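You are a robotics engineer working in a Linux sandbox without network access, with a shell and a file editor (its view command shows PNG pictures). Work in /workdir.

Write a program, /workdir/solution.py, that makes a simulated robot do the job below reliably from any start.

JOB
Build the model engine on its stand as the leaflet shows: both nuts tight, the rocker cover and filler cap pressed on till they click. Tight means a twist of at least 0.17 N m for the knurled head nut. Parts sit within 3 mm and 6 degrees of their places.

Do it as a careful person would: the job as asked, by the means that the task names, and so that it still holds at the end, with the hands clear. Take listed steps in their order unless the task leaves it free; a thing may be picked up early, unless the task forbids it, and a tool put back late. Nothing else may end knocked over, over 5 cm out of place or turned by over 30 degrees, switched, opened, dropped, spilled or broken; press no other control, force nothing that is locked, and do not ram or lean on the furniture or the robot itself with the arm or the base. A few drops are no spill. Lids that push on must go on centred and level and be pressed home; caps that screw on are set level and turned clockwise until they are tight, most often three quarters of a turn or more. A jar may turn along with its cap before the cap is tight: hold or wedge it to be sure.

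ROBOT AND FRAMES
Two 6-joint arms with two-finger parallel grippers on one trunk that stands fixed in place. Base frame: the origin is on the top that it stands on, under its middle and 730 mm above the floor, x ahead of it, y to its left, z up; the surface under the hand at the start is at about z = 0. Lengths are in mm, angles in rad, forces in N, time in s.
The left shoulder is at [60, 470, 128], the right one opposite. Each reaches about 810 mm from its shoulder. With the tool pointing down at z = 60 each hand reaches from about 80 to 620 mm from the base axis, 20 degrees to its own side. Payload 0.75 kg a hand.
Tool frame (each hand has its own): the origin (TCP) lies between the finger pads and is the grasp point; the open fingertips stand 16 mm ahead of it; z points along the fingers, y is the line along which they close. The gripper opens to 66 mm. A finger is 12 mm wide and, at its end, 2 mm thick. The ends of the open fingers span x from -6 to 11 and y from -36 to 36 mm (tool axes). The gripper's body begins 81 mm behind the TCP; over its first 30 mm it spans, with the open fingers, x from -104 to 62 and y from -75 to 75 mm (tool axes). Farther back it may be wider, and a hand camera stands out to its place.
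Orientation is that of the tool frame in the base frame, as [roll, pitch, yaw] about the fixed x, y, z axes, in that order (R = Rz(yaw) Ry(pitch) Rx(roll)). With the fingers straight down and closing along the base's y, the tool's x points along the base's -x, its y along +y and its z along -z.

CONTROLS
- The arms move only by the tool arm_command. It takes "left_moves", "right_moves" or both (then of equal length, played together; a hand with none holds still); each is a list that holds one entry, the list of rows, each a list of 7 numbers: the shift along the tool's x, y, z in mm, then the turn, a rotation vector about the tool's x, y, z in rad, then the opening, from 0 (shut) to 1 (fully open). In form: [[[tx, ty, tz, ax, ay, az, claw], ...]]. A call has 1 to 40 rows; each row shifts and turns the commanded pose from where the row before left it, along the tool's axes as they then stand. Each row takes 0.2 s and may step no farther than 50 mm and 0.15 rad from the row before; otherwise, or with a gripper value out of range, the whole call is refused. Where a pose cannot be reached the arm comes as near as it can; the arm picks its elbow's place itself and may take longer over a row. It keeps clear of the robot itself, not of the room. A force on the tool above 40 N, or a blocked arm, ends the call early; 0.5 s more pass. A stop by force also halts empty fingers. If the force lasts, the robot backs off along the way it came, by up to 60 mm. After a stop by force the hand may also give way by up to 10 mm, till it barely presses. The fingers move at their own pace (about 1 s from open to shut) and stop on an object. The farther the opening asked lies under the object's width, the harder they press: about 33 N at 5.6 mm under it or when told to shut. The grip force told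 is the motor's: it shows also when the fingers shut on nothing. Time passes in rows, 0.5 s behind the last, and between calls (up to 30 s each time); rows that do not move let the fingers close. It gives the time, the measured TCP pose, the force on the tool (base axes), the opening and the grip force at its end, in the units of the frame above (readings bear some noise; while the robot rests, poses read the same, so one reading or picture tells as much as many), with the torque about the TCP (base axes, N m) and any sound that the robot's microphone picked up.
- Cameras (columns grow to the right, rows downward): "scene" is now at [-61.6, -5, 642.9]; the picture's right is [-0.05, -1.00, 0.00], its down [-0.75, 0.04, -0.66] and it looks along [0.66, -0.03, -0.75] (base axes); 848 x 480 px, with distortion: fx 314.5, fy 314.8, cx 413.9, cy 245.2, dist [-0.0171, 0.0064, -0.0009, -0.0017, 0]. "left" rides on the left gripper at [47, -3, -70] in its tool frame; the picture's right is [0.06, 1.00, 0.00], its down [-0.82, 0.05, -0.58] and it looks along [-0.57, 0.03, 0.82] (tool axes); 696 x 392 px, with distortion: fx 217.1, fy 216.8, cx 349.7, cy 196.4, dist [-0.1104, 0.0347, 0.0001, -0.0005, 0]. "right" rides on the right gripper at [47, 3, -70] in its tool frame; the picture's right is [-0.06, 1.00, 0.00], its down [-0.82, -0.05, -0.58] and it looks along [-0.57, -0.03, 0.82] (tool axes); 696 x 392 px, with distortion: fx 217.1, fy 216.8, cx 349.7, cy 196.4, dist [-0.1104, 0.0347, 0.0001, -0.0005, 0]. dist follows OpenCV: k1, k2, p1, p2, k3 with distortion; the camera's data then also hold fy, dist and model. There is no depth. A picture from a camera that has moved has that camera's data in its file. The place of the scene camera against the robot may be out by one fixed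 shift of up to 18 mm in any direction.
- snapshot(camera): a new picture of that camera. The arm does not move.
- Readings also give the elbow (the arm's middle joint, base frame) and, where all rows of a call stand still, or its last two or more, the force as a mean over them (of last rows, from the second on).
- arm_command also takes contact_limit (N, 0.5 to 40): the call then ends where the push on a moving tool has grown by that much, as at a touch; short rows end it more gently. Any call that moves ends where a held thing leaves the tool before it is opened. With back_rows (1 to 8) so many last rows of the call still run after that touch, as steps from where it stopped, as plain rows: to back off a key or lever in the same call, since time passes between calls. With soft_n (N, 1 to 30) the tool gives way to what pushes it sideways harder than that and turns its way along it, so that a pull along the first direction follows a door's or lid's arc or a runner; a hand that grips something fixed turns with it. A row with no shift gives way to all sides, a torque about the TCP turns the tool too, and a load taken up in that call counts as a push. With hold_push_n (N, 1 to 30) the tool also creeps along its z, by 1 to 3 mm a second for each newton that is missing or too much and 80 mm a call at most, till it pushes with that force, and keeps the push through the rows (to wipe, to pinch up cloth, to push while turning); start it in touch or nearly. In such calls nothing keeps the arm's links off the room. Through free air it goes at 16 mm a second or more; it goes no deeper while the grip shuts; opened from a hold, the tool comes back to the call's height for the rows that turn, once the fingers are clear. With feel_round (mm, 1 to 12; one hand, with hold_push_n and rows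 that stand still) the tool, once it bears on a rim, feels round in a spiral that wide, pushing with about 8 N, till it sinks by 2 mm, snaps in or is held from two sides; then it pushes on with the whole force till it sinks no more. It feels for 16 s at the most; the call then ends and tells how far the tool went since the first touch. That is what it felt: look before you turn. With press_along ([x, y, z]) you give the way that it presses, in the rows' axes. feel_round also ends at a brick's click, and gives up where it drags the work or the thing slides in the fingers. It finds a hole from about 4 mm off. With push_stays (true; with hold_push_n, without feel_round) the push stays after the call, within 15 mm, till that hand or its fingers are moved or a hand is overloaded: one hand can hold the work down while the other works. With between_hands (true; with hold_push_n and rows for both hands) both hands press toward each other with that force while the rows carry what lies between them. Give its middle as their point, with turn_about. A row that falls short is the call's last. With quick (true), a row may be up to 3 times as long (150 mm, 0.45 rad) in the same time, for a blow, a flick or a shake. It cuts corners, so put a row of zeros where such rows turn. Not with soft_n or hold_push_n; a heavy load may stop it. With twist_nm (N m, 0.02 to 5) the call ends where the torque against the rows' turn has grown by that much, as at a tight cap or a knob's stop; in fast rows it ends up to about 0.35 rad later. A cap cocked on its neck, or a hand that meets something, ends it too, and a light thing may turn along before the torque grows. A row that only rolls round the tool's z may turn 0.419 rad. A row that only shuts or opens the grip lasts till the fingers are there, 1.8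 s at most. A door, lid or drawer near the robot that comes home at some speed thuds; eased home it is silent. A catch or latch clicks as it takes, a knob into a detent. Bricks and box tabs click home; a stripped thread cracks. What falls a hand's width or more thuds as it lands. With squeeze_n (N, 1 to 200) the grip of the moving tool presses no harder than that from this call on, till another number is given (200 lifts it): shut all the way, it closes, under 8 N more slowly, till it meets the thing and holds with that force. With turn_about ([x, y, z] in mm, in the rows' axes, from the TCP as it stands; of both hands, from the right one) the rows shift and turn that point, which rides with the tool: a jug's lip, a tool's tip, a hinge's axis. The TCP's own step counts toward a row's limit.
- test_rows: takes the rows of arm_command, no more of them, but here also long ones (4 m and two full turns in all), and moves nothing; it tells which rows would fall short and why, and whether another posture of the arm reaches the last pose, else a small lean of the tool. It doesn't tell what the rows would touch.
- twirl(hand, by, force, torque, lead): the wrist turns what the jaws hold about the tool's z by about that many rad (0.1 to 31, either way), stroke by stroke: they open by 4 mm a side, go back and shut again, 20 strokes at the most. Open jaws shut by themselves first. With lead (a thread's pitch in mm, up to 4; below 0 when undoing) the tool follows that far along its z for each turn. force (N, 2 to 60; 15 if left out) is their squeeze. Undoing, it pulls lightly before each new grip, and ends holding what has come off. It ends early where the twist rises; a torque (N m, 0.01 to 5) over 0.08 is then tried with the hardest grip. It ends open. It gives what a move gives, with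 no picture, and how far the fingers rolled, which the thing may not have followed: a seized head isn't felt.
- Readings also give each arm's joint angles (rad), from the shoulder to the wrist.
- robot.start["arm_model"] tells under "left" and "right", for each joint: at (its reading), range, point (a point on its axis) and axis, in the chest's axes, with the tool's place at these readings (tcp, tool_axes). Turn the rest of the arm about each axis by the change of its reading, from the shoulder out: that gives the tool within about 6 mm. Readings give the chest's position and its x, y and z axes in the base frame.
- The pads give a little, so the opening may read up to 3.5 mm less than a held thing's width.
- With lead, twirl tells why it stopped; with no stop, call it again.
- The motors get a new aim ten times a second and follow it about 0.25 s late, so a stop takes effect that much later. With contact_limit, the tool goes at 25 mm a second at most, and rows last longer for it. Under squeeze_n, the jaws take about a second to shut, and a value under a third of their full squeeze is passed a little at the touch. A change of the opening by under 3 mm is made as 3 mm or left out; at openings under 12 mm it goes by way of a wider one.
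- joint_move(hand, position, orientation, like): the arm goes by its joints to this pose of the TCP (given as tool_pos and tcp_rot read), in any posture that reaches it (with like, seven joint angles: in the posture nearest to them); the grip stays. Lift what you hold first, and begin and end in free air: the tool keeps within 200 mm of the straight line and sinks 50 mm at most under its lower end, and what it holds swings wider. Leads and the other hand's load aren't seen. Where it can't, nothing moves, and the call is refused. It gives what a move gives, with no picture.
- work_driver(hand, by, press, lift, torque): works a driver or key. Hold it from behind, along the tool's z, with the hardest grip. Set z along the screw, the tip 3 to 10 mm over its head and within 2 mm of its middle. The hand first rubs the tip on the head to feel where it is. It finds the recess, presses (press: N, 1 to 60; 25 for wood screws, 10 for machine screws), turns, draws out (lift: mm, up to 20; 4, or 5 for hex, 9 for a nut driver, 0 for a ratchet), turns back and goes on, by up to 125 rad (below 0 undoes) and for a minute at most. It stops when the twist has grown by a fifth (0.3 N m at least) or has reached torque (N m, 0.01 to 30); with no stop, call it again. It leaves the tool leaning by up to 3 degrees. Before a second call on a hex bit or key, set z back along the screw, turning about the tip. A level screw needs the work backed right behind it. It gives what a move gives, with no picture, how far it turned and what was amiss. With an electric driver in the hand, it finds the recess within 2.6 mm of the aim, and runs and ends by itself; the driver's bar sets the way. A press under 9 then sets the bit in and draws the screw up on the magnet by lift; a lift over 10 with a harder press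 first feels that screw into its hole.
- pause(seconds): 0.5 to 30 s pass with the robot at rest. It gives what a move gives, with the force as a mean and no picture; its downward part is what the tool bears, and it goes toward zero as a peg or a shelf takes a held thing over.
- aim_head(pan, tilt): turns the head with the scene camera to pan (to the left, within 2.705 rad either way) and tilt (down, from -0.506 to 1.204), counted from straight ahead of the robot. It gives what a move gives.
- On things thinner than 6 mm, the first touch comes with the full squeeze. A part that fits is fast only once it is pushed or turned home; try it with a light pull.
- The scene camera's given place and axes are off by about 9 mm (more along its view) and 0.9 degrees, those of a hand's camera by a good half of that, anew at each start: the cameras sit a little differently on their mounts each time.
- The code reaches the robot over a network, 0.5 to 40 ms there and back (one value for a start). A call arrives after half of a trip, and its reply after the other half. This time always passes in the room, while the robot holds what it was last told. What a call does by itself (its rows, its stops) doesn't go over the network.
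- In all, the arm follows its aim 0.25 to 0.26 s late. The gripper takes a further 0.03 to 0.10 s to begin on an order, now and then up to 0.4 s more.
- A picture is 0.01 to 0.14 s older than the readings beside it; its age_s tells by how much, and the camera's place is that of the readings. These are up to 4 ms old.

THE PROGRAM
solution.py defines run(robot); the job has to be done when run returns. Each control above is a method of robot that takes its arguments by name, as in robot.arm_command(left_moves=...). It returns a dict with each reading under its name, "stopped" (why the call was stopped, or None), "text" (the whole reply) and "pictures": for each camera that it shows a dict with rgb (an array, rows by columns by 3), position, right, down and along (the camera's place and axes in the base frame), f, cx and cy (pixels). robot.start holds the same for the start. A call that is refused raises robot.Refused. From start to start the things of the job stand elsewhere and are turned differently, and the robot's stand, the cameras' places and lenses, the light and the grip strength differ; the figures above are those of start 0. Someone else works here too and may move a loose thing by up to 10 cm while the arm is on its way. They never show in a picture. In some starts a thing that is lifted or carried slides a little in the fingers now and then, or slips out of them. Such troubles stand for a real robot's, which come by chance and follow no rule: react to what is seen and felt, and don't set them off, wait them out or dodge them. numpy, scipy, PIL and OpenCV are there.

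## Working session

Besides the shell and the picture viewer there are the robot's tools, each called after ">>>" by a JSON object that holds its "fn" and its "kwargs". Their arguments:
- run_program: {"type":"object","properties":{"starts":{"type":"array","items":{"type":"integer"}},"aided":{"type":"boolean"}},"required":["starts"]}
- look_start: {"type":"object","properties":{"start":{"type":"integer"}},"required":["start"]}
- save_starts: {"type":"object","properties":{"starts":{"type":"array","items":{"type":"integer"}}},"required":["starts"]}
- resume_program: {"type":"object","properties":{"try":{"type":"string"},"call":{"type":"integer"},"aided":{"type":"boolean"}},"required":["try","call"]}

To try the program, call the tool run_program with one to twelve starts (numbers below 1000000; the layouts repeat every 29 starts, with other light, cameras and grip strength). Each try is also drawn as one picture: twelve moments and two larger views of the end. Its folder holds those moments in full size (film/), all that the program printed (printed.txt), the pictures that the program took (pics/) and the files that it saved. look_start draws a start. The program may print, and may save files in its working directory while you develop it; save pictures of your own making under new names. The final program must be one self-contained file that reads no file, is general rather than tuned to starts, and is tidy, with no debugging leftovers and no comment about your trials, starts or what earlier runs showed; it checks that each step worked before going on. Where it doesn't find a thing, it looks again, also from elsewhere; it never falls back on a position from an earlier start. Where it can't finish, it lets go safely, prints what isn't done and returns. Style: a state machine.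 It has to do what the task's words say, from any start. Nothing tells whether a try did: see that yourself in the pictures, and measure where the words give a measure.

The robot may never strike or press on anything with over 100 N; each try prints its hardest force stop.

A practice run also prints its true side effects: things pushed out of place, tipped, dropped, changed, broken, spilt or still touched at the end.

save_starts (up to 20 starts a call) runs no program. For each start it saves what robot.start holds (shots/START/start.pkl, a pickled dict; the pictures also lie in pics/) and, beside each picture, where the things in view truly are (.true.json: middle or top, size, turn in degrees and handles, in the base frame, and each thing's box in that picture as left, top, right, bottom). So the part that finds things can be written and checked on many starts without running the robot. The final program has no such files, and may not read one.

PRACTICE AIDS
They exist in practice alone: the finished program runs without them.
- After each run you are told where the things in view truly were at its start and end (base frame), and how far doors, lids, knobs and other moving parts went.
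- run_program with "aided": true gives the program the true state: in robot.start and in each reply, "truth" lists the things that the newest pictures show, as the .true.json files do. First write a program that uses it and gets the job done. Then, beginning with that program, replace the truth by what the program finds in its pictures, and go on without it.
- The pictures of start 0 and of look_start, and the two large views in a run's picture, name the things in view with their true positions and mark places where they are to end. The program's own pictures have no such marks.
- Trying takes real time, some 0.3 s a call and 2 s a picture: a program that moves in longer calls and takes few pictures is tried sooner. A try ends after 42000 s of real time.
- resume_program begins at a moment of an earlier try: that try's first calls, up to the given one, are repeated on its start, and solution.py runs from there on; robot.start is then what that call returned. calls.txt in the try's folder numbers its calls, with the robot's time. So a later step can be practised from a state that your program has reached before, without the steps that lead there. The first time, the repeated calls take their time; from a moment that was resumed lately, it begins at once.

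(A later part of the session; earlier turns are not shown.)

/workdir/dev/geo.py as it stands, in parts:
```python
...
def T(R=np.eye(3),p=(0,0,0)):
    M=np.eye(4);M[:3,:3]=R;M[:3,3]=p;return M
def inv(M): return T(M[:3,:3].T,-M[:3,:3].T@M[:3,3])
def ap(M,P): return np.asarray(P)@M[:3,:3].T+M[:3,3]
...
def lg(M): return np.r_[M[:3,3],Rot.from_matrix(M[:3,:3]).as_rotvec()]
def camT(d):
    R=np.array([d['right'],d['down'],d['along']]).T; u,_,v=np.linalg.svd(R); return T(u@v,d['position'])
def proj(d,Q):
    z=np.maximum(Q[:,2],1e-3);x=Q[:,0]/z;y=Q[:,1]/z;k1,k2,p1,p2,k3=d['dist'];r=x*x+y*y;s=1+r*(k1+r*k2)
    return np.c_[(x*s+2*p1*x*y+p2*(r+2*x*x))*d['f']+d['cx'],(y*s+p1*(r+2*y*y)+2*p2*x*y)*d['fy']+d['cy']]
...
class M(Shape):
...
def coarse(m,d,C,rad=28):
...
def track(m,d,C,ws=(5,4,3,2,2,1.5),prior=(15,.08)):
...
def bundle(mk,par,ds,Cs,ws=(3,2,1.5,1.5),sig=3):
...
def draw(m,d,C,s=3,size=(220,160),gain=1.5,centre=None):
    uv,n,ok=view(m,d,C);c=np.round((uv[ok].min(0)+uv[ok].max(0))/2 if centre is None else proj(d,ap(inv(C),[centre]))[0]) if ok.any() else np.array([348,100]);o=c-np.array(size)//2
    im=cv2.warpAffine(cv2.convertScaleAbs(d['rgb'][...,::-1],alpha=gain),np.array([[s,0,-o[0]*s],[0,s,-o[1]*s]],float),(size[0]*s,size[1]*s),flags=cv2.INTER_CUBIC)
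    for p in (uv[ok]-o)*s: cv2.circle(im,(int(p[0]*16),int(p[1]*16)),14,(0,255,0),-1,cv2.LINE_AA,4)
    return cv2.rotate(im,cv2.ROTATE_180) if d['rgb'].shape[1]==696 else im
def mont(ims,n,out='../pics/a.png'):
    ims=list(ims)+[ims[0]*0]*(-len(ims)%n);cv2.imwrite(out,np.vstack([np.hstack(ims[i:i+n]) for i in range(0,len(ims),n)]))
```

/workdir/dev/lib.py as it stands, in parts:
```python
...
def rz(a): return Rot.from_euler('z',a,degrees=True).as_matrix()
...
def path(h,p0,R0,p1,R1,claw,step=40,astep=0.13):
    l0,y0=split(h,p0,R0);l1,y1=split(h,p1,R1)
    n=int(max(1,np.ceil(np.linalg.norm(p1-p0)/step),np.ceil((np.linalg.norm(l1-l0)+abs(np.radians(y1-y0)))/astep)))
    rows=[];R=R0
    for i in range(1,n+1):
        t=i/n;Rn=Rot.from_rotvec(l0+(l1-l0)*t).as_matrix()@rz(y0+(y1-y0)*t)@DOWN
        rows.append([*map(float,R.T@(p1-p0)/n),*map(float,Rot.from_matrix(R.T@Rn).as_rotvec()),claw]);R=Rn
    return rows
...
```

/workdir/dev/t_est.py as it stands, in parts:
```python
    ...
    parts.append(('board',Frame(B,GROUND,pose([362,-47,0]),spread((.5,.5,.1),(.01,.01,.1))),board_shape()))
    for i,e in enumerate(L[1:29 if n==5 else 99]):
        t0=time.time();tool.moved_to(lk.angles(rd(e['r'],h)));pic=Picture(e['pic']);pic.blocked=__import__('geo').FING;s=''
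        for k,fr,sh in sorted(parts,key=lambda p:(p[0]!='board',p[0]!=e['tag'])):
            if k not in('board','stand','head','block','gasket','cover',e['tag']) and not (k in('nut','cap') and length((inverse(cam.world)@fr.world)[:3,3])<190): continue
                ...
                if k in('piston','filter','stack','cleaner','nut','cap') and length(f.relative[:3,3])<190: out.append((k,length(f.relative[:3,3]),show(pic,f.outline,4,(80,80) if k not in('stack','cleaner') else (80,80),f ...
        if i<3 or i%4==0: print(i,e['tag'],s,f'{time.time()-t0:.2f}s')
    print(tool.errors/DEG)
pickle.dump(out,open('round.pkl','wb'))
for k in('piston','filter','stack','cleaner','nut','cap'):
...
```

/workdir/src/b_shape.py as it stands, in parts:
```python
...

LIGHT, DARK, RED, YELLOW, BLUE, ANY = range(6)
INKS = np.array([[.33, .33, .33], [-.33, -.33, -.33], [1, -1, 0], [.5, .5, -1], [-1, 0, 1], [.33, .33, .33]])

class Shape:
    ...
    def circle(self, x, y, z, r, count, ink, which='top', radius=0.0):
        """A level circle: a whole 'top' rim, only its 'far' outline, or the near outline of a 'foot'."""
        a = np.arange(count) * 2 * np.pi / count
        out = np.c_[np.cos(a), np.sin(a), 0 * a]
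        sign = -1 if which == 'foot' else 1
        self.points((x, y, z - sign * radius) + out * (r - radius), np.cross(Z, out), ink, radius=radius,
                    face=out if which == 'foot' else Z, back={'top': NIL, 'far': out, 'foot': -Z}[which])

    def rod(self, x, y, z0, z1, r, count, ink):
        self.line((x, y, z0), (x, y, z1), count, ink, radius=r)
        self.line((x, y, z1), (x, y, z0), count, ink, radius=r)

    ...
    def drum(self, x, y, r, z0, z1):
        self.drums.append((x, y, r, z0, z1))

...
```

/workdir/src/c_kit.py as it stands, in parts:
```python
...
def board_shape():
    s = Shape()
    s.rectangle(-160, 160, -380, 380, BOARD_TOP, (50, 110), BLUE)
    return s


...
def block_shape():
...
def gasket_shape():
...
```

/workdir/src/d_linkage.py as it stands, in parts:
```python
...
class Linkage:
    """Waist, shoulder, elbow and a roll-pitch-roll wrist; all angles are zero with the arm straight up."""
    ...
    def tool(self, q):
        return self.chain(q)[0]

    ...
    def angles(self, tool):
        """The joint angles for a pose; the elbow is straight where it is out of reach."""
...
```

```bash
cd /workdir/dev && export OMP_NUM_THREADS=1 && python3 - <<'E'
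import pickle,numpy as np
L=pickle.load(open('../runs/006_start21/log.pkl','rb'))
for i,e in enumerate(L):
    print(i,e['cam'],e['tag'],np.round(e['r']['left_tool_pos']),[(t['centre'],t['yaw']) for t in e['truth'] if 'block' in t['name']])
E
cat g_parts.py | head -50
```

```text
0 scene  [298. 400. 279.] [([477.0, 165.0, 30.0], -90.0)]
1 left block [469. 156.  86.] [([479.0, 110.0, 30.0], -89.0)]
2 left block [480. 150.  87.] [([479.0, 110.0, 30.0], -89.0)]
3 left block [488. 160.  87.] [([479.0, 110.0, 30.0], -89.0)]
4 left block [483. 174.  76.] [([479.0, 110.0, 30.0], -89.0)]
5 left block [454. 160.  70.] [([479.0, 110.0, 30.0], -89.0)]
6 left block [455. 178.  70.] [([479.0, 110.0, 30.0], -89.0)]
7 left block [470. 188.  76.] [([479.0, 110.0, 30.0], -89.0)]
8 left gasket [384. 157.  80.] [([479.0, 110.0, 30.0], -89.0)]
9 left gasket [391. 150.  77.] [([479.0, 110.0, 30.0], -89.0)]
10 left gasket [402. 159.  77.] [([479.0, 110.0, 30.0], -89.0)]
11 left gasket [400. 173.  70.] [([479.0, 110.0, 30.0], -89.0)]
12 left gasket [369. 160.  70.] [([479.0, 110.0, 30.0], -89.0)]
13 left gasket [372. 179.  68.] [([479.0, 110.0, 30.0], -89.0)]
14 left gasket [389. 188.  72.] [([479.0, 110.0, 30.0], -89.0)]
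15 left radiator [444. 271. 127.] [([479.0, 110.0, 30.0], -89.0)]
16 left radiator [456. 268. 126.] [([479.0, 110.0, 30.0], -89.0)]
17 left radiator [463. 281. 126.] [([479.0, 110.0, 30.0], -89.0)]
18 left radiator [458. 294. 120.] [([479.0, 110.0, 30.0], -89.0)]
19 left radiator [429. 271. 113.] [([479.0, 110.0, 30.0], -89.0)]
20 left radiator [428. 290. 113.] [([479.0, 110.0, 30.0], -89.0)]
21 left radiator [440. 305. 115.] [([479.0, 110.0, 30.0], -89.0)]
22 left filter [189.  -1.  75.] [([479.0, 110.0, 30.0], -89.0)]
23 left filter [197. -13.  71.] [([479.0, 110.0, 30.0], -89.0)]
24 left filter [211. -10.  71.] [([479.0, 110.0, 30.0], -89.0)]
25 left filter [215.   5.  63.] [([479.0, 110.0, 30.0], -89.0)]
26 left filter [182.  11.  66.] [([479.0, 110.0, 30.0], -89.0)]
27 left filter [193.  24.  66.] [([479.0, 110.0, 30.0], -89.0)]
28 left filter [212.  24.  71.] [([479.0, 110.0, 30.0], -89.0)]
29 left piston [287. 185.  66.] [([479.0, 110.0, 30.0], -89.0)]
30 left piston [294. 179.  62.] [([479.0, 110.0, 30.0], -89.0)]
31 left piston [305. 187.  62.] [([479.0, 110.0, 30.0], -89.0)]
32 left piston [304. 199.  58.] [([479.0, 110.0, 30.0], -89.0)]
33 left piston [272. 191.  74.] [([479.0, 110.0, 30.0], -89.0)]
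34 left piston [276. 210.  71.] [([479.0, 110.0, 30.0], -89.0)]
35 left piston [294. 216.  72.] [([479.0, 110.0, 30.0], -89.0)]
from geo import *
from types import SimpleNamespace as NS
def gasket(p):
    p=NS(**p);m=M();m.rectangle(-65,65,-p.w,p.w,p.h,(40,20),RED,'far');m.rectangle(-65,65,-p.w,p.w,0,(40,20),RED,'foot')
    for x in(-1.5,-.5,.5,1.5): m.circle(x*p.pitch,0,p.h,p.rb,24,ANY)
    for x in(-1,1): m.circle(x*p.sx,0,p.h,p.rs,16,ANY)
    return m
def block(p):
    p=NS(**p);m=M();m.box(-65,65,-p.w,p.w,0,p.h);m.rectangle(-65,65,-p.w,p.w,p.h,(40,20),RED);m.rectangle(-65,65,-p.w,p.w,0,(40,20),RED,'foot');m.uprights(-65,65,-p.w,p.w,0,p.h,14,RED)
    for x in(-1.5,-.5,.5,1.5): m.circle(x*p.pitch,0,p.h,p.rb,24,DARK)
    for x in(-1,1): m.circle(x*p.sx,0,p.h,p.rs,16,DARK)
    return m
def head(p):
    p=NS(**p);m=M();m.box(-65,65,-p.w,p.w,0,p.h);m.rectangle(-65,65,-p.w,p.w,p.h,(40,20),LIGHT);m.uprights(-65,65,-p.w,p.w,0,p.h,6,ANY);m.rectangle(-65,65,-p.w,p.w,0,(30,14),ANY,'foot')
    for x in(-1,1): m.circle(x*p.sx,0,p.h,p.rs,16,DARK)
    a=(-p.rx,p.rx,-p.ry,p.ry);m.box(*a,p.h,p.h+p.rh);m.rectangle(*a,p.h+p.rh,(24,10),DARK,'far');m.rectangle(*a,p.h,(24,10),DARK,'foot');m.uprights(*a,p.h,p.h+p.rh,3,DARK)
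    m.circle(p.cx,p.cy,p.h+p.cz,p.cr,20,ANY);m.rod(p.cx,p.cy,p.h+p.cz1,p.h+p.cz,p.cr,5,YELLOW);m.rod(p.cx,p.cy,p.h-6,p.h+p.cz1,p.cr1,10,YELLOW);m.circle(p.cx,p.cy,p.h+p.cz1,p.cr1,20,YELLOW);m.drum(p.cx,p.cy,p.cr,10,p.h+p.cz);m.drum(p.cx,p.cy,p.cr1,10,p.h+p.cz1)
    m.circle(p.ex,p.ey,p.h+p.ez,p.er,20,RED);m.rod(p.ex,p.ey,p.h+p.ez1,p.h+p.ez,p.er,5,ANY);m.rod(p.ex,p.ey,2,p.h+p.ez1,p.er1,5,RED);m.circle(p.ex,p.ey,p.h+p.ez1,p.er1,24,RED);m.drum(p.ex,p.ey,p.er,2,p.h+p.ez);m.drum(p.ex,p.ey,p.er1,2,p.h+p.ez1);m.box(-31,31,-45,-26,2,9)
    return m
def cover(p):
    p=NS(**p);m=M();a=(-39,39,-p.w,p.w);m.box(*a,0,p.h);m.rectangle(*a,p.h,(30,14),RED,'far',1.5);m.rectangle(*a,0,(30,14),RED,'foot',1.5);m.uprights(*a,1,p.h-1,6,RED,1.5)
    m.circle(0,0,p.h+p.ph,p.pr,16,ANY,'far');m.circle(0,0,p.h,p.pr,16,ANY,'foot');m.rod(0,0,p.h,p.h+p.ph,p.pr,3,ANY)
    return m
def radiator(p):
    p=NS(**p);m=M();a=(-p.w,p.w,-28,28);m.box(*a,p.t,p.h);m.rectangle(*a,p.h,(6,24),YELLOW,'far',1.5);m.rectangle(*a,p.t,(6,24),YELLOW,'foot',1.5);m.uprights(*a,p.t+1,p.h-1,4,YELLOW,1.5)
    a=(-p.cw,p.cw,-p.cl,p.cl);m.box(*a,0,p.t);m.uprights(*a,12,p.t,20,DARK);m.rectangle(*a,p.b,(6,24),ANY,'foot');m.circle(0,0,90,p.r,16,ANY)
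    return m
jobs=[('006_start21','gasket',gasket,dict(w=26,h=1.6,pitch=25,rb=10.5,sx=56,rs=3.5),(392,165,18),-90),
('006_start21','block',block,dict(w=26,h=42,pitch=25,rb=10.5,sx=56,rs=3.5),(479,110,9),-89),
('006_start5','head',head,dict(w=26,h=20,sx=56,rs=3.5,rx=34,ry=12,rh=6,cx=0,cy=44,cz=18,cr=5,cz1=9,cr1=9,ex=29,ey=-39,ez=7,er=4,ez1=-4,er1=8),(461,-252,9),-90),
('006_start5','cover',cover,dict(w=17,h=18,ph=6,pr=4),(269,-221,9),137),
('006_start21','radiator',radiator,dict(w=7,h=86,t=75,cw=6,cl=27,b=12,r=4),(452,283,9),-90)]
if __name__=='__main__':
  ims=[]
  for run,tag,mk,par,c,yaw in jobs:
    L=[e for e in pickle.load(open(f'../runs/{run}/log.pkl','rb')) if e['tag']==tag];ds=[e['pic'] for e in L];S=T(rz(yaw),c);m=mk(par)
    Cs=[track(m,d,coarse(m,d,inv(S)@camT(d),36),ws=(8,6,5,4,3,2,2))[0] for d in ds]
    print(tag);par,Cs=bundle(mk,par,ds,Cs,ws=(5,4,3,2,2,1.5),sig=2);m=mk(par)
    ims+=[draw(m,ds[i],Cs[i],2,(240,170)) for i in ((1,4,5,3) if tag=='head' else (1,5))]
  mont(ims,4)
```

```bash
cd /workdir/dev && export OMP_NUM_THREADS=1 && python3 - <<'E'
import pickle,numpy as np,cv2
ims=[]
for r in ('006_start21','006_start5','006_start2'):
    L=pickle.load(open(f'../runs/{r}/log.pkl','rb'))
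    im=L[0]['pic']['rgb'][130:380,180:680,::-1]
    ims.append(cv2.resize(im,None,fx=2,fy=2,interpolation=cv2.INTER_CUBIC))
cv2.imwrite('../pics/a.png',np.vstack(ims))
E
```

```text
(no output)
```

View /workdir/pics/a.png

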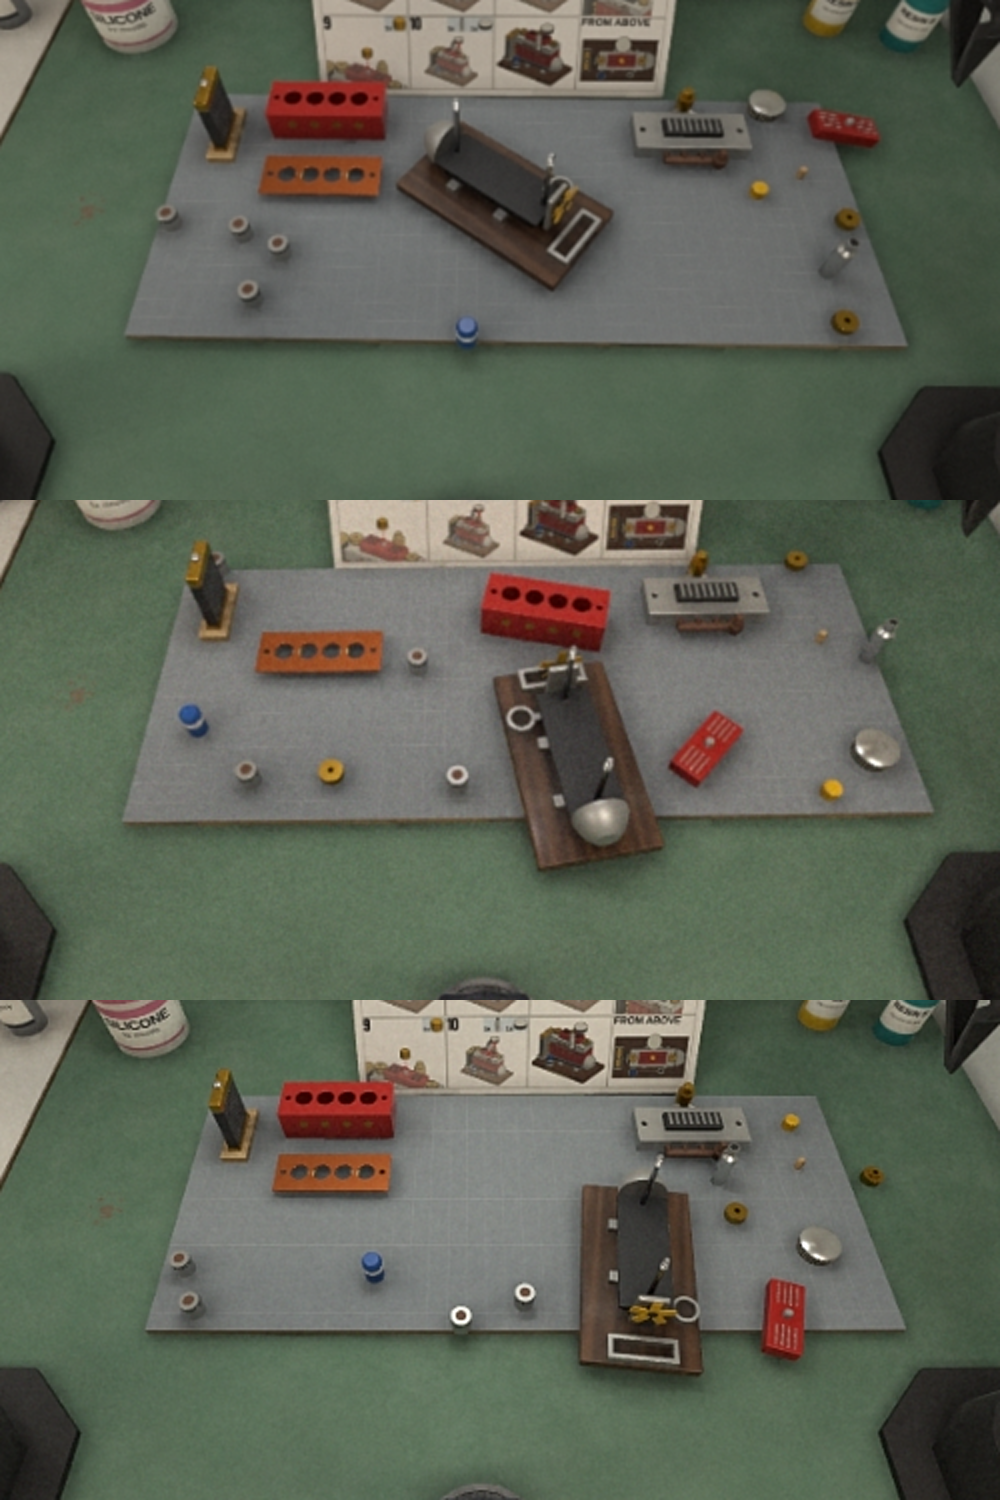

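```bash
cd /workdir/dev && export OMP_NUM_THREADS=1 && python3 - <<'E'
import re
s=open('../src/b_shape.py').read()
s=s.replace("LIGHT, DARK, RED, YELLOW, BLUE, ANY = range(6)","LIGHT, DARK, RED, YELLOW, BLUE, NOT_GREEN, ANY = range(7)")
s=s.replace("[-1, 0, 1], [.33, .33, .33]])","[-1, 0, 1], [.7, -.9, .7],\n                 [.33, .33, .33]])")
open('../src/b_shape.py','w').write(s)
s=open('../src/c_kit.py').read()
s=s.replace("(50, 110), BLUE)","(50, 110), NOT_GREEN)")
open('../src/c_kit.py','w').write(s)
s=open('t_est.py').read()
s=s.replace("if i<3 or i%4==0","if i<8 and n==21 or i%6==0").replace("pickle.dump(out,open('round.pkl','wb'))","pickle.dump([(o[0],o[1],o[3],o[4]) for o in out],open('round.pkl','wb'))")
open('t_est.py','w').write(s)
E
python3 t_est.py
```

```text
fingers 0.8571532712876717 0.8724674748384477 [0.08 0.05 0.06 0.   0.   0.  ]
0 stand  board:65,0.92,2.3 stand:259,0.77,2.8 head:145,0.73,1.7 cover:120,0.85,3.2 0.16s
6 stand  board:54,0.94,1.0 stand:251,0.67,1.6 0.08s
12 stand  board:68,0.66,1.5 stand:283,0.78,2.8 head:93,0.50,0.6 cover:44,0.75,0.5 0.09s
18 stand  board:63,0.57,1.2 stand:396,0.78,1.2 block:292,0.65,0.7 gasket:224,0.68,0.8 head:237,0.63,1.8 0.10s
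[[-1.25 -0.47 -0.97  3.23  1.91 -2.31]
 [ 0.    0.18  0.24  0.32 -0.28  0.  ]
 [ 0.01  0.05 -0.   -0.08  0.12  0.12]]
fingers 0.8638420534885317 1.4418367217372974 [0.07 0.05 0.06 0.   0.   0.  ]
0 head  board:47,0.94,1.1 head:217,0.86,0.8 0.16s
6 head  board:26,0.45,0.8 head:252,0.59,0.6 0.08s
12 cover  board:31,0.59,2.0 cover:119,0.70,4.7 stand:157,0.47,2.5 block:258,0.49,0.7 head:23,0.36,1.0 0.10s
18 stack  board:88,0.66,0.9 stack:98,0.52,0.8 stand:59,0.65,2.9 head:255,0.53,2.5 cover:120,0.56,2.6 0.11s
24 cleaner  board:77,0.91,1.1 cleaner:53,0.57,0.9 stand:131,0.70,1.0 head:26,0.46,1.3 cover:117,0.75,2.4 cap:39,0.86,0.4 0.10s
[[-0.65 -0.06 -0.15  2.01  0.29  0.34]
 [ 0.    0.02  0.02  0.86  0.36  0.  ]
 [ 0.    0.02  0.11 -0.06 -0.25 -0.01]]
fingers 0.8374315859557312 2.0028262663641505 [0.06 0.06 0.04 0.   0.   0.  ]
0 block  board:83,0.65,3.2 block:178,0.09,2.0 stand:235,0.33,3.3 gasket:129,0.16,4.4 head:20,0.09,0.1 0.18s
1 block  board:91,0.01,1.3 block:229,0.13,2.8 gasket:154,0.27,4.3 head:145,0.68,4.6 0.15s
2 block  board:45,0.13,4.6 block:196,0.08,1.6 stand:20,0.27,2.1 0.14s
3 block  board:28,0.05,1.4 block:100,0.05,2.8 gasket:98,0.19,2.8 0.15s
4 block  board:19,0.03,0.5 block:186,0.11,2.8 0.11s
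5 block  board:20,0.05,1.4 block:149,0.09,1.5 stand:21,0.58,3.2 gasket:66,0.18,4.4 0.14s
6 block  board:43,0.16,2.6 block:262,0.18,4.2 stand:25,0.46,1.6 gasket:183,0.30,4.0 head:146,0.13,3.2 0.18s
7 gasket  board:64,0.93,0.6 gasket:209,0.08,1.8 stand:130,0.44,7.1 block:185,0.11,1.3 0.15s
12 gasket  board:25,0.04,1.3 gasket:199,0.09,1.7 stand:112,0.29,4.6 block:238,0.19,3.3 0.16s
18 radiator  board:28,0.00,0.0 radiator:139,0.21,3.9 block:84,0.78,6.3 0.09s
24 filter  board:61,0.00,0.6 filter:56,0.08,0.5 stand:102,0.24,3.5 block:199,0.66,6.7 gasket:160,0.13,2.2 0.14s
30 piston  board:24,0.53,4.6 piston:69,0.61,3.3 piston:70,0.64,2.4 piston:15,0.52,2.0 piston:18,0.13,0.2 stand:24,0.44,1.9 block:292,0.76,8.1 gasket:189,0.24,4.0 0.15s
[[ 0.82  0.28  1.35 -0.58  0.27  2.2 ]
 [ 0.   -0.75 -1.25  1.42 -0.3   0.  ]
 [ 0.01 -0.19  0.18 -0.06 -0.32 -0.53]]
```

View /workdir/pics/a.png

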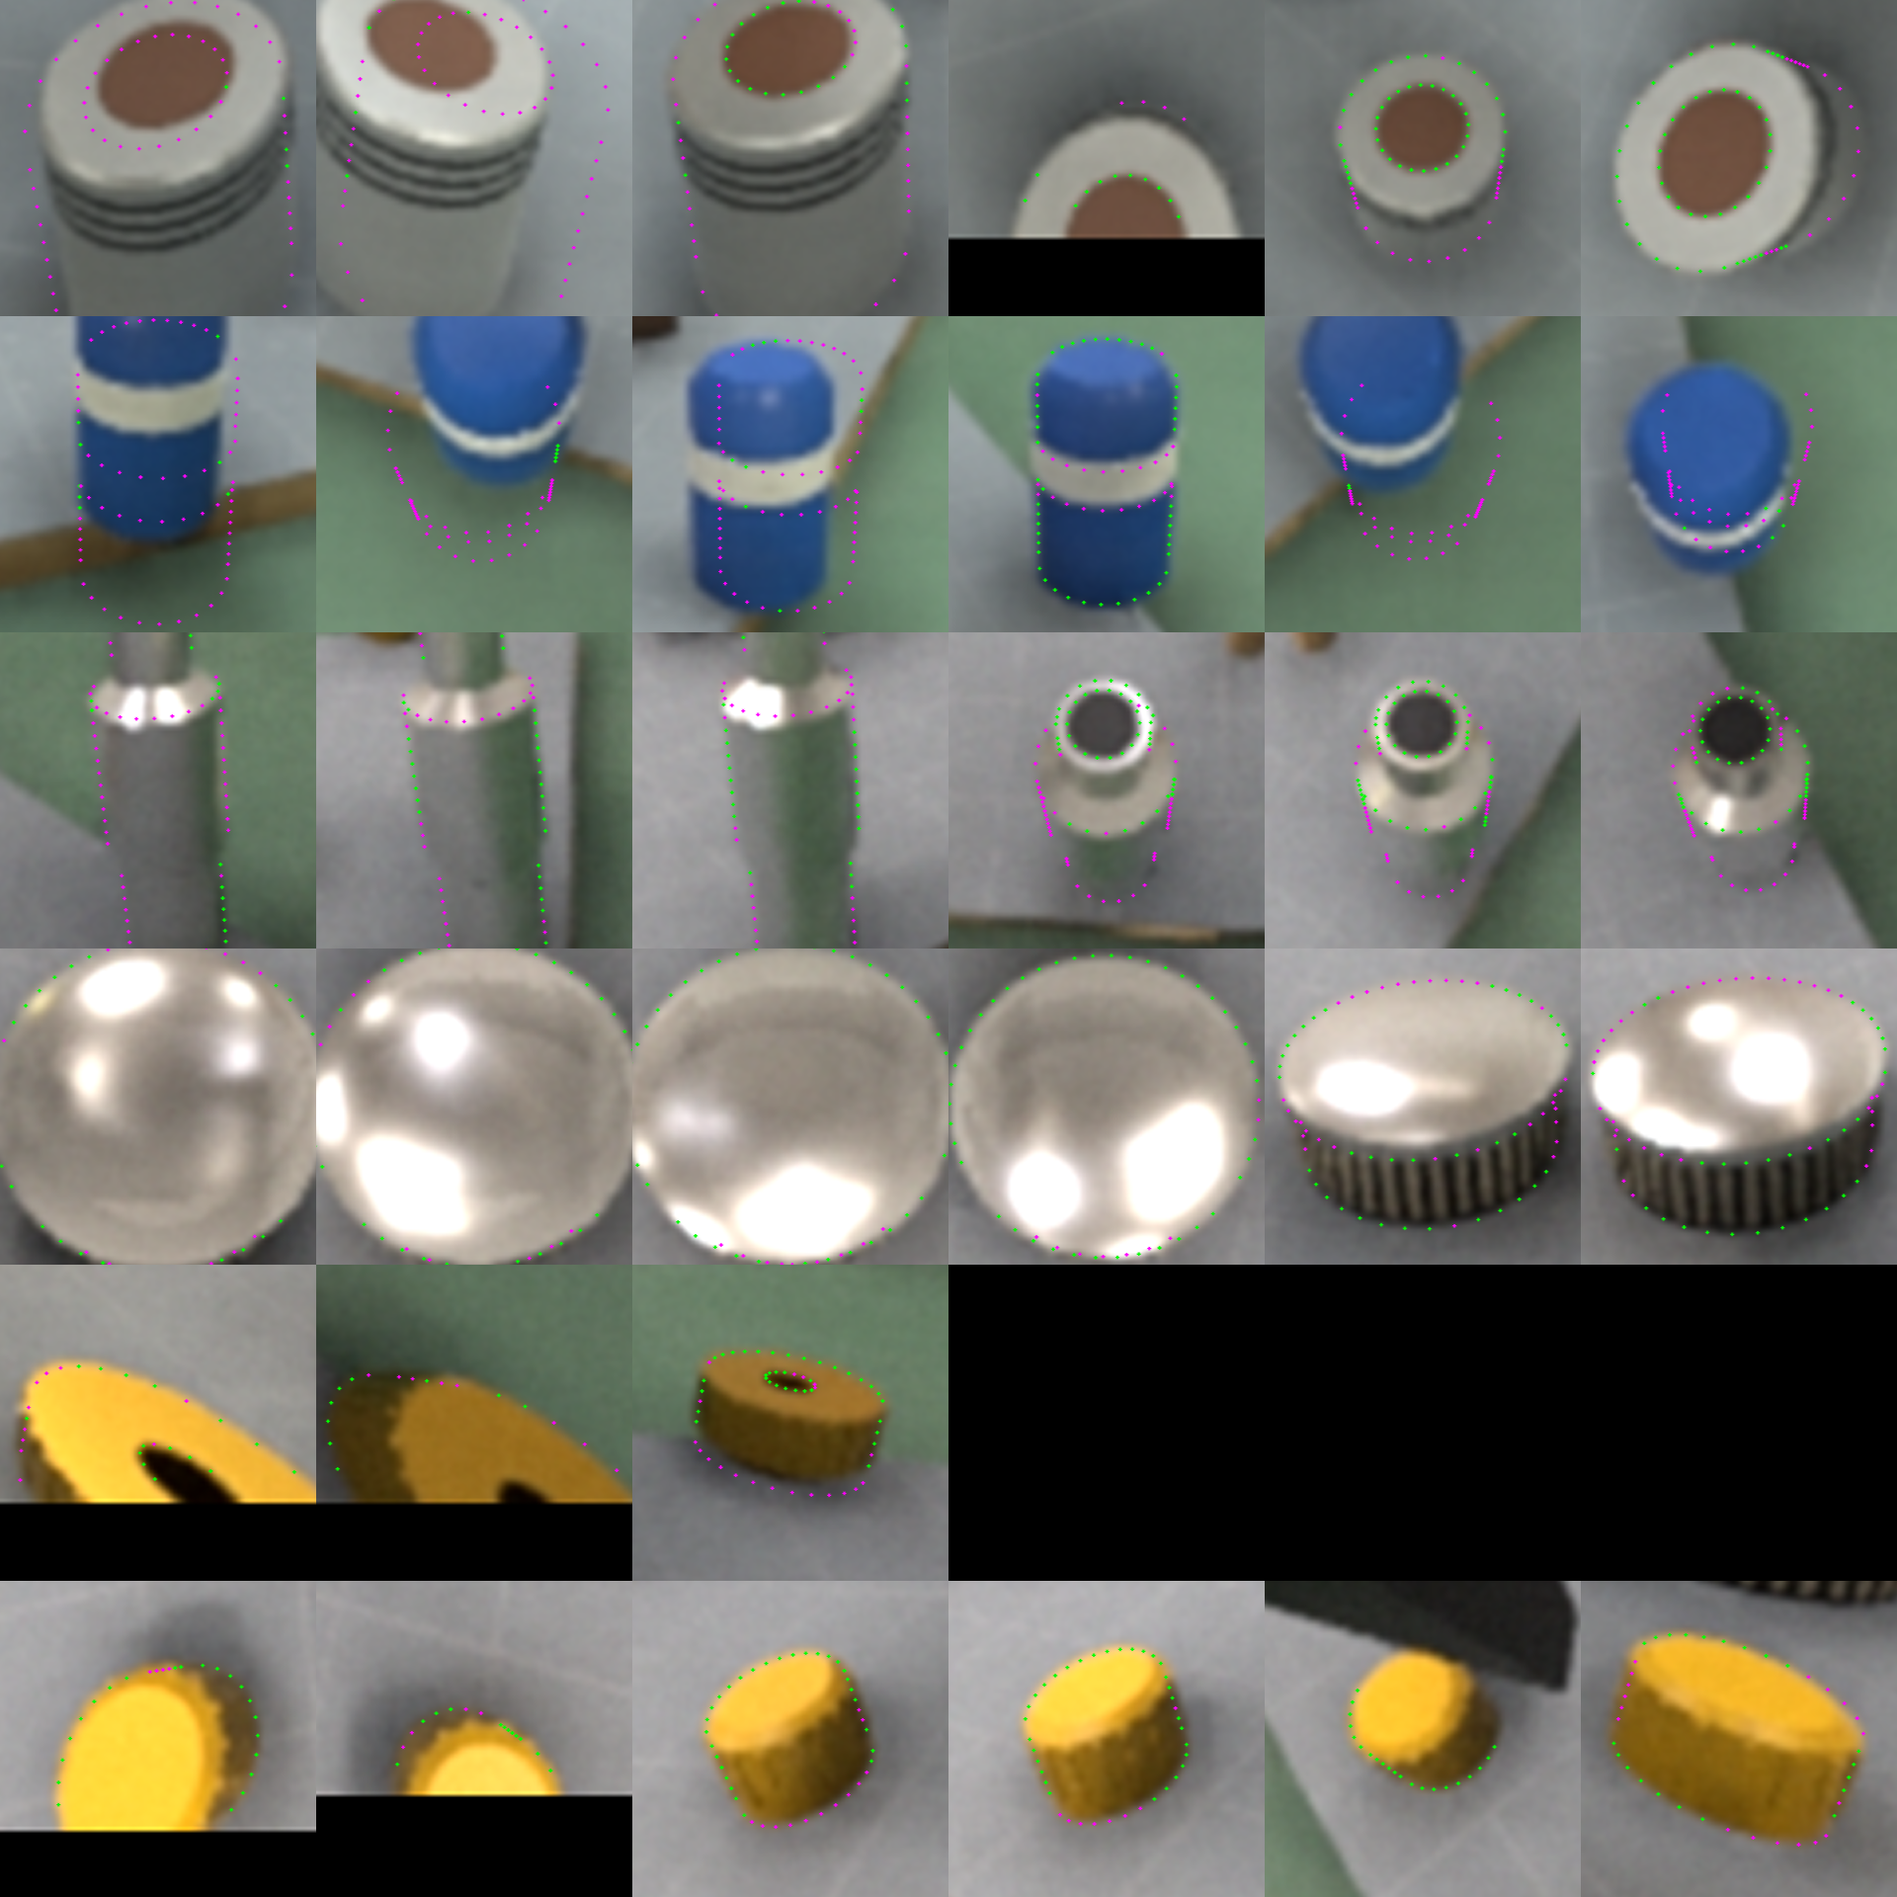

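```bash
cd /workdir/dev && export OMP_NUM_THREADS=1 && sed -i "s/key=lambda p:(p\[0\]!='board',p\[0\]!=e\['tag'\])/key=lambda p:(p[0]=='board',p[0]!=e['tag'])/" t_est.py && python3 t_est.py | tail -17 && cat > g_round.py <<'E'
from geo import *
from types import SimpleNamespace as NS
R=pickle.load(open('round.pkl','rb'))
def piston(p):
    p=NS(**p);s=M();s.drum(0,0,p.r,0,24);s.circle(0,0,24+p.dz,p.d,24,RED);s.circle(0,0,24,9.9,28,ANY,'far',1.0);s.rod(0,0,1,23,p.r,10,ANY);s.circle(0,0,p.b,p.r,24,ANY,'foot',1.0)
    s.circle(0,0,p.z1,p.r,24,LIGHT,'foot');s.circle(0,0,p.z2,p.r,24,DARK,'foot');return s
def filt(p):
    p=NS(**p);s=M();s.drum(0,0,p.r,0,30);s.circle(0,0,34,p.rt,28,BLUE,'far',3.5);s.rod(0,0,1,p.z0,p.r,8,BLUE);s.rod(0,0,p.z1,30,p.r,5,BLUE);s.circle(0,0,p.z1,p.r,24,DARK,'foot');s.circle(0,0,p.z0,10,24,LIGHT,'foot');s.circle(0,0,p.b,p.r,24,BLUE,'foot',1.0);s.rod(0,0,p.z0,p.z1,10,3,ANY);return s
def cap(p):
    p=NS(**p);s=M();s.drum(0,0,8,0,13);s.circle(0,0,14,p.rt,28,YELLOW,'far',1.5);s.rod(0,0,1,12,8.3,6,YELLOW);s.circle(0,0,p.b,p.rb,28,YELLOW,'foot',.5);return s
def stack(p):
    p=NS(**p);s=M();s.drum(0,0,p.r0,0,22);s.drum(0,0,p.r1,20,p.z1);s.drum(0,0,p.r2,44,60);s.circle(0,0,60,p.h,18,DARK);s.circle(0,0,60,p.r2,18,ANY,'far');s.rod(0,0,51,60,p.r2,4,ANY);s.rod(0,0,21,p.z1,p.r1,12,ANY);s.circle(0,0,p.z1,9,24,ANY);s.rod(0,0,0,16,p.r0,8,ANY);s.circle(0,0,0,p.r0,18,ANY,'foot');return s
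def cleaner(p):
    p=NS(**p);s=M();s.drum(0,0,p.r,0,13);s.drum(0,0,20.5,13.5,15);s.circle(0,0,p.z1,21,48,ANY,'far',1);s.circle(0,0,p.z0,p.r0,48,LIGHT,'foot');s.circle(0,0,0,p.r,36,DARK,'foot');s.rod(0,0,0,12,p.r,4,DARK);return s
ims=[]
for k,mk,par in (('piston',piston,dict(r=9.9,d=5.5,b=0,dz=0,z1=22,z2=16)),('filter',filt,dict(r=9.8,rt=9.8,z0=17,z1=23,b=0)),('cap',cap,dict(rt=8.3,b=0,rb=8.3)),('stack',stack,dict(r0=7.5,r1=9,r2=5.5,z1=46,h=4.2)),('cleaner',cleaner,dict(r=19,z1=15.5,z0=13.5,r0=21))):
    a=[o for o in R if o[0]==k and o[1]<175 and (np.abs(proj(o[2],ap(o[3],[[0,0,10]]))[0]-(348,196))<(270,150)).all()][:12];ds=[o[2] for o in a];m=mk(par)
    Cs=[inv(o[3]) for o in a]
    print(k,len(a));par,Cs=bundle(mk,par,ds,Cs,ws=(3,2,2,1.5),sig=1.5);m=mk(par)
    i=np.argsort([C[2,3]/np.linalg.norm(C[:3,3]) for C in Cs])
    ims+=[draw(m,ds[j],Cs[j],2,(120,120)) for j in (i[0],i[len(i)//2],i[-1])]
mont(ims,5)
E
python3 g_round.py
```

```text
 [-0.    0.03  0.1  -0.08 -0.23 -0.01]]
fingers 0.8374315859557312 2.0028262663641505 [0.06 0.06 0.04 0.   0.   0.  ]
0 block  block:163,0.86,4.1 stand:252,0.14,3.6 gasket:145,0.38,4.2 board:71,0.73,3.6 0.22s
1 block  block:209,0.47,4.1 stand:24,0.06,3.0 gasket:121,0.36,1.8 head:138,0.56,6.0 board:62,0.06,0.1 0.10s
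2 block  block:217,0.47,3.3 stand:22,0.04,2.8 gasket:19,0.83,1.2 board:27,0.41,7.6 0.11s
3 block  block:157,0.47,2.6 gasket:157,0.33,1.5 board:24,0.61,4.2 0.09s
4 block  block:223,0.06,1.6 gasket:29,0.03,0.9 0.11s
5 block  block:188,0.07,4.1 stand:33,0.15,2.8 gasket:45,0.14,2.8 0.10s
6 block  block:253,0.15,2.2 stand:42,0.26,1.4 gasket:156,0.27,2.8 head:145,0.21,2.8 board:68,0.21,4.3 0.17s
7 gasket  gasket:164,0.56,4.5 stand:101,0.23,6.0 block:171,0.33,3.2 board:60,0.52,2.1 0.12s
12 gasket  gasket:212,0.27,3.5 stand:143,0.15,2.5 block:174,0.30,2.5 board:36,0.59,6.2 0.14s
18 radiator  radiator:119,0.10,1.5 block:118,0.06,2.6 board:30,0.00,0.0 0.11s
24 filter  filter:58,0.08,2.7 stand:108,0.35,5.0 block:192,0.11,1.4 gasket:139,0.14,2.6 board:42,0.00,0.0 0.10s
30 piston  piston:66,0.11,2.8 piston:48,0.08,1.3 piston:62,0.02,1.8 block:266,0.41,3.8 gasket:151,0.34,5.3 board:24,0.20,2.4 0.16s
[[-1.31  4.01 -3.75 -0.79  2.25 -0.37]
 [ 0.   -0.69 -0.87  4.24 -0.99  0.  ]
 [-0.03  0.02  0.05 -0.03  0.34 -0.  ]]
piston 12
r=9.87(±0.3) d=5.50(±1.5) b=-0.02(±1.3) dz=0.00(±1.5) z1=22.03(±1.5) z2=15.99(±1.1)
res [0.01  nan 0.49 0.14 1.14 0.02 0.   0.25 0.07  nan 0.01 0.03]
filter 7
r=9.83(±0.2) rt=9.66(±0.4) z0=17.01(±0.9) z1=22.81(±1.3) b=-0.04(±1.1)
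res [0.   0.   0.06 0.03 0.6  0.01 0.07]
cap 5
rt=8.18 b=1.44(±0.2) rb=8.27
res [0.22 0.13 0.11 0.05 0.12]
stack 7
r0=7.42 r1=8.81 r2=5.58 z1=44.99 h=4.08
res [0.22 0.16 0.19 0.13 0.35 0.25 0.22]
cleaner 7
r=20.21 z1=14.63(±0.3) z0=13.38 r0=21.05
res [0.15 0.13 0.11 0.11 0.18 0.1  0.14]
numpy/_core/fromnumeric.py:3860: RuntimeWarning: Mean of empty slice.
  return _methods._mean(a, axis=axis, dtype=dtype,
numpy/_core/_methods.py:144: RuntimeWarning: invalid value encountered in scalar divide
  ret = ret.dtype.type(ret / rcount)
```

View /workdir/pics/a.png

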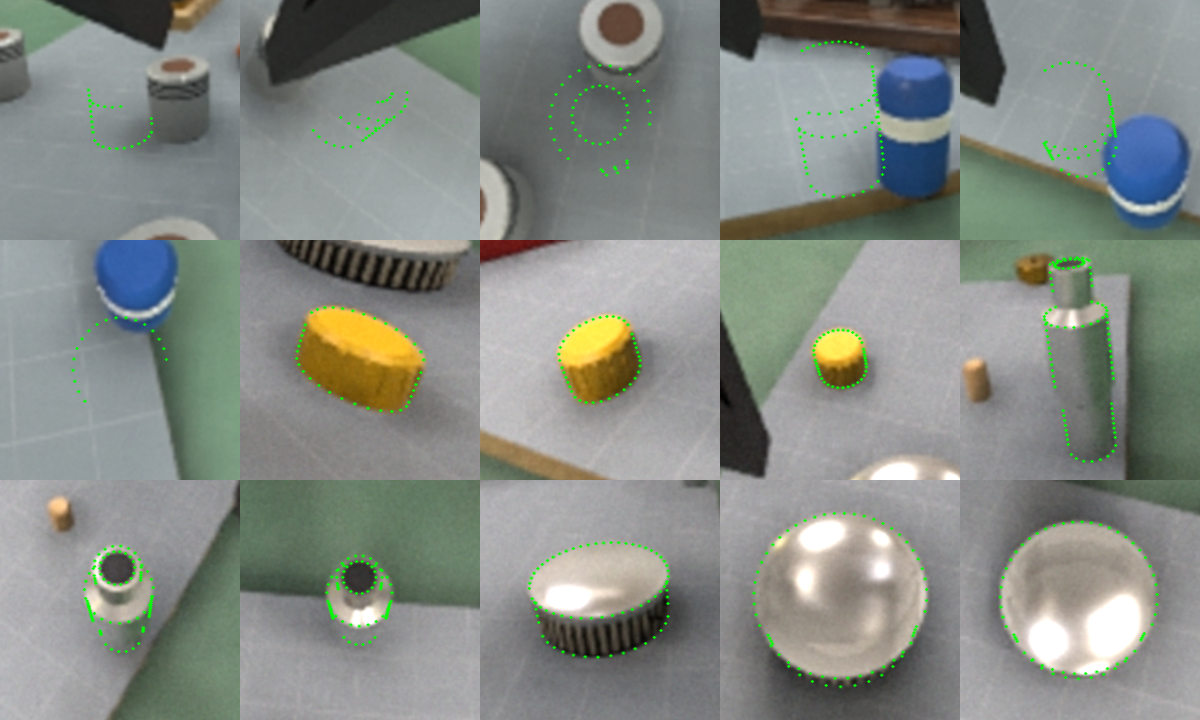

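```bash
cd /workdir/dev && export OMP_NUM_THREADS=1 && cat > /tmp/t.py <<'E'
import sys;sys.path.insert(0,'/workdir/dev')
from geo import *
import c_kit
from d_linkage import Linkage
np.set_printoptions(suppress=True,linewidth=200,precision=2)
L=pickle.load(open('../runs/006_start21/log.pkl','rb'));st=pickle.load(open('../shots/21/start.pkl','rb'))
lk=Linkage(st['arm_model']['left'],np.array(st['chest position']));print(lk.links,lk.shoulder)
def rd(r,h='left'): return T(Rot.from_euler('xyz',r[h+'_tcp_rot']).as_matrix(),r[h+'_tool_pos'])
print('mount0',lg(inv(rd(st))@camT(st['pictures']['left'])))
ims=[]
for e in L[1:15]:
    m=c_kit.block_shape() if e['tag']=='block' else c_kit.gasket_shape();m.__class__=M
    S=T(rz(-89),(479,110,9)) if e['tag']=='block' else T(rz(-90),(392,165,18));d=e['pic'];C0=inv(S)@camT(d)
    C,r=track(m,d,coarse(m,d,C0,36),ws=(8,6,5,4,3,2,2))
    q=lk.angles(rd(e['r']))
    print(round(r,2),lg(inv(C0)@C)*[1,1,1,57,57,57],'q',q,'fk',lg(inv(rd(e['r']))@lk.tool(q))[:3],'mount',lg(inv(rd(e['r']))@camT(d))[:3])
    if len(ims)<2: ims.append(draw(m,d,C,1,(600,380)))
mont(ims,2)
E
python3 /tmp/t.py
```

```text
[305.9  299.91 199.75] [ 60.1 469.9 128. ]
mount0 [ 47.77  -1.83 -70.08  -0.49  -0.46   1.46]
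0.17 [16.58 15.19 11.62 -1.14 -0.66  0.  ] q [-0.65  0.81  0.94 -0.01  1.4   1.55] fk [-0.  0.  0.] mount [ 47.71  -1.75 -70.33]
0.19 [ 1.83 -5.05 -0.87 -0.51 -1.23  1.  ] q [-0.65  0.86  0.85 -0.    1.43  0.52] fk [ 0. -0.  0.] mount [ 47.88  -1.9  -70.09]
0.2 [ 1.29 -3.65 -0.14 -0.09 -1.35  1.17] q [-0.62  0.86  0.85 -0.    1.43 -0.5 ] fk [-0.  0.  0.] mount [ 47.55  -1.39 -70.35]
0.26 [ 0.38 -4.55 -0.09 -0.42 -1.14  1.2 ] q [-0.61  0.83  0.94 -0.01  1.39 -1.53] fk [0. 0. 0.] mount [ 47.71  -1.85 -70.6 ]
0.2 [ 2.02 -3.86  1.5   0.43 -0.55  0.65] q [-0.9   0.62  1.48  0.82  0.91 -1.63] fk [ 0.  0. -0.] mount [ 47.84  -1.91 -70.49]
0.24 [ 2.6  -4.45 -0.84 -0.16 -0.76  0.95] q [-0.64  0.43  1.8  -0.    0.23 -0.  ] fk [-0. -0.  0.] mount [ 47.7   -2.03 -70.45]
0.21 [ 0.49 -4.85 -1.92 -0.62 -0.26  0.88] q [-0.36  0.6   1.5  -0.84  0.91  1.64] fk [ 0. -0.  0.] mount [ 47.59  -1.77 -70.49]
0.13 [-1.87 -4.69 -1.61 -0.45 -0.36  1.09] q [-0.77  0.57  1.36  0.    1.2   1.55] fk [-0.  0. -0.] mount [ 47.74  -1.73 -70.43]
0.14 [ 1.5  -5.61 -0.24 -0.53 -1.22  0.55] q [-0.77  0.62  1.29 -0.    1.23  0.51] fk [-0.  0.  0.] mount [ 47.73  -1.76 -70.39]
0.15 [ 0.69 -5.31 -0.16 -0.34 -1.04  0.89] q [-0.74  0.62  1.29 -0.01  1.23 -0.5 ] fk [ 0.  0. -0.] mount [ 47.9   -1.71 -70.19]
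0.18 [-0.59 -3.91  0.62  0.21 -0.63  1.45] q [-0.72  0.61  1.34 -0.    1.21 -1.53] fk [-0.  0.  0.] mount [ 47.54  -1.78 -70.58]
0.24 [ 1.02 -5.2   0.68  0.31 -0.26  0.53] q [-1.06  0.45  1.76  0.9   0.86 -1.78] fk [ 0. -0. -0.] mount [ 47.65  -1.64 -70.34]
0.22 [ 0.63 -6.45 -0.22 -0.52 -0.56  1.45] q [-0.75  0.26  2.05 -0.01  0.14  0.01] fk [-0.  0. -0.] mount [ 47.6   -1.86 -70.12]
0.16 [-0.17 -5.97 -0.75 -0.74 -0.16  0.81] q [-0.43  0.44  1.78 -0.91  0.86  1.78] fk [0. 0. 0.] mount [ 47.77  -1.79 -70.4 ]
```

View /workdir/pics/a.png

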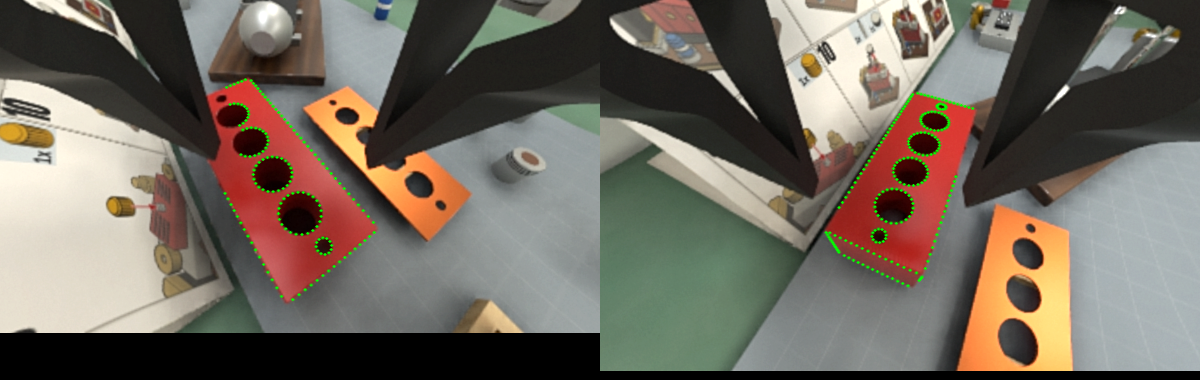

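```bash
cd /workdir/dev && export OMP_NUM_THREADS=1 && sed -i "s/enumerate(L\[1:29 if n==5 else 99\])/enumerate(L[1+(n==21):29 if n==5 else 99])/" t_est.py && python3 t_est.py | tail -8 && python3 g_round.py | head -6
```

```text
7 gasket  gasket:205,0.93,0.5 stand:92,0.76,1.8 block:118,0.87,3.0 head:218,0.53,2.0 board:88,0.67,4.8 0.10s
12 gasket  gasket:208,0.87,2.3 stand:221,0.60,2.3 block:51,0.81,1.5 head:21,0.56,0.3 board:53,0.75,1.5 0.09s
18 radiator  radiator:139,0.50,3.2 stand:57,0.72,2.7 block:127,0.70,0.9 gasket:203,0.91,1.5 head:95,0.44,1.7 board:47,0.48,1.5 0.11s
24 filter  filter:72,0.58,1.1 stand:228,0.66,5.5 gasket:48,0.50,2.0 head:117,0.49,1.6 board:84,0.81,1.0 0.11s
30 piston  piston:69,0.53,1.3 piston:15,0.86,1.6 piston:69,0.45,1.0 piston:70,0.57,1.0 gasket:106,0.89,2.3 board:49,0.55,0.2 0.12s
[[ 0.25 -0.35  0.57 -0.46 -0.05  1.79]
 [ 0.   -0.04 -0.39  0.19  0.1   0.  ]
 [-0.   -0.02  0.09 -0.19 -0.21 -0.16]]
piston 12
r=9.92 d=5.46 b=-0.41(±0.4) dz=-0.64 z1=21.39(±0.2) z2=14.64(±0.2)
res [0.15 0.18 0.14 0.27 0.16 0.11 0.2  0.15 0.16 0.2  0.08 0.23]
filter 7
r=9.62 rt=9.58 z0=18.38(±0.2) z1=24.57(±0.2) b=0.59(±0.2)
res [0.17 0.17 0.19 0.14 0.16 0.16 0.18]
```

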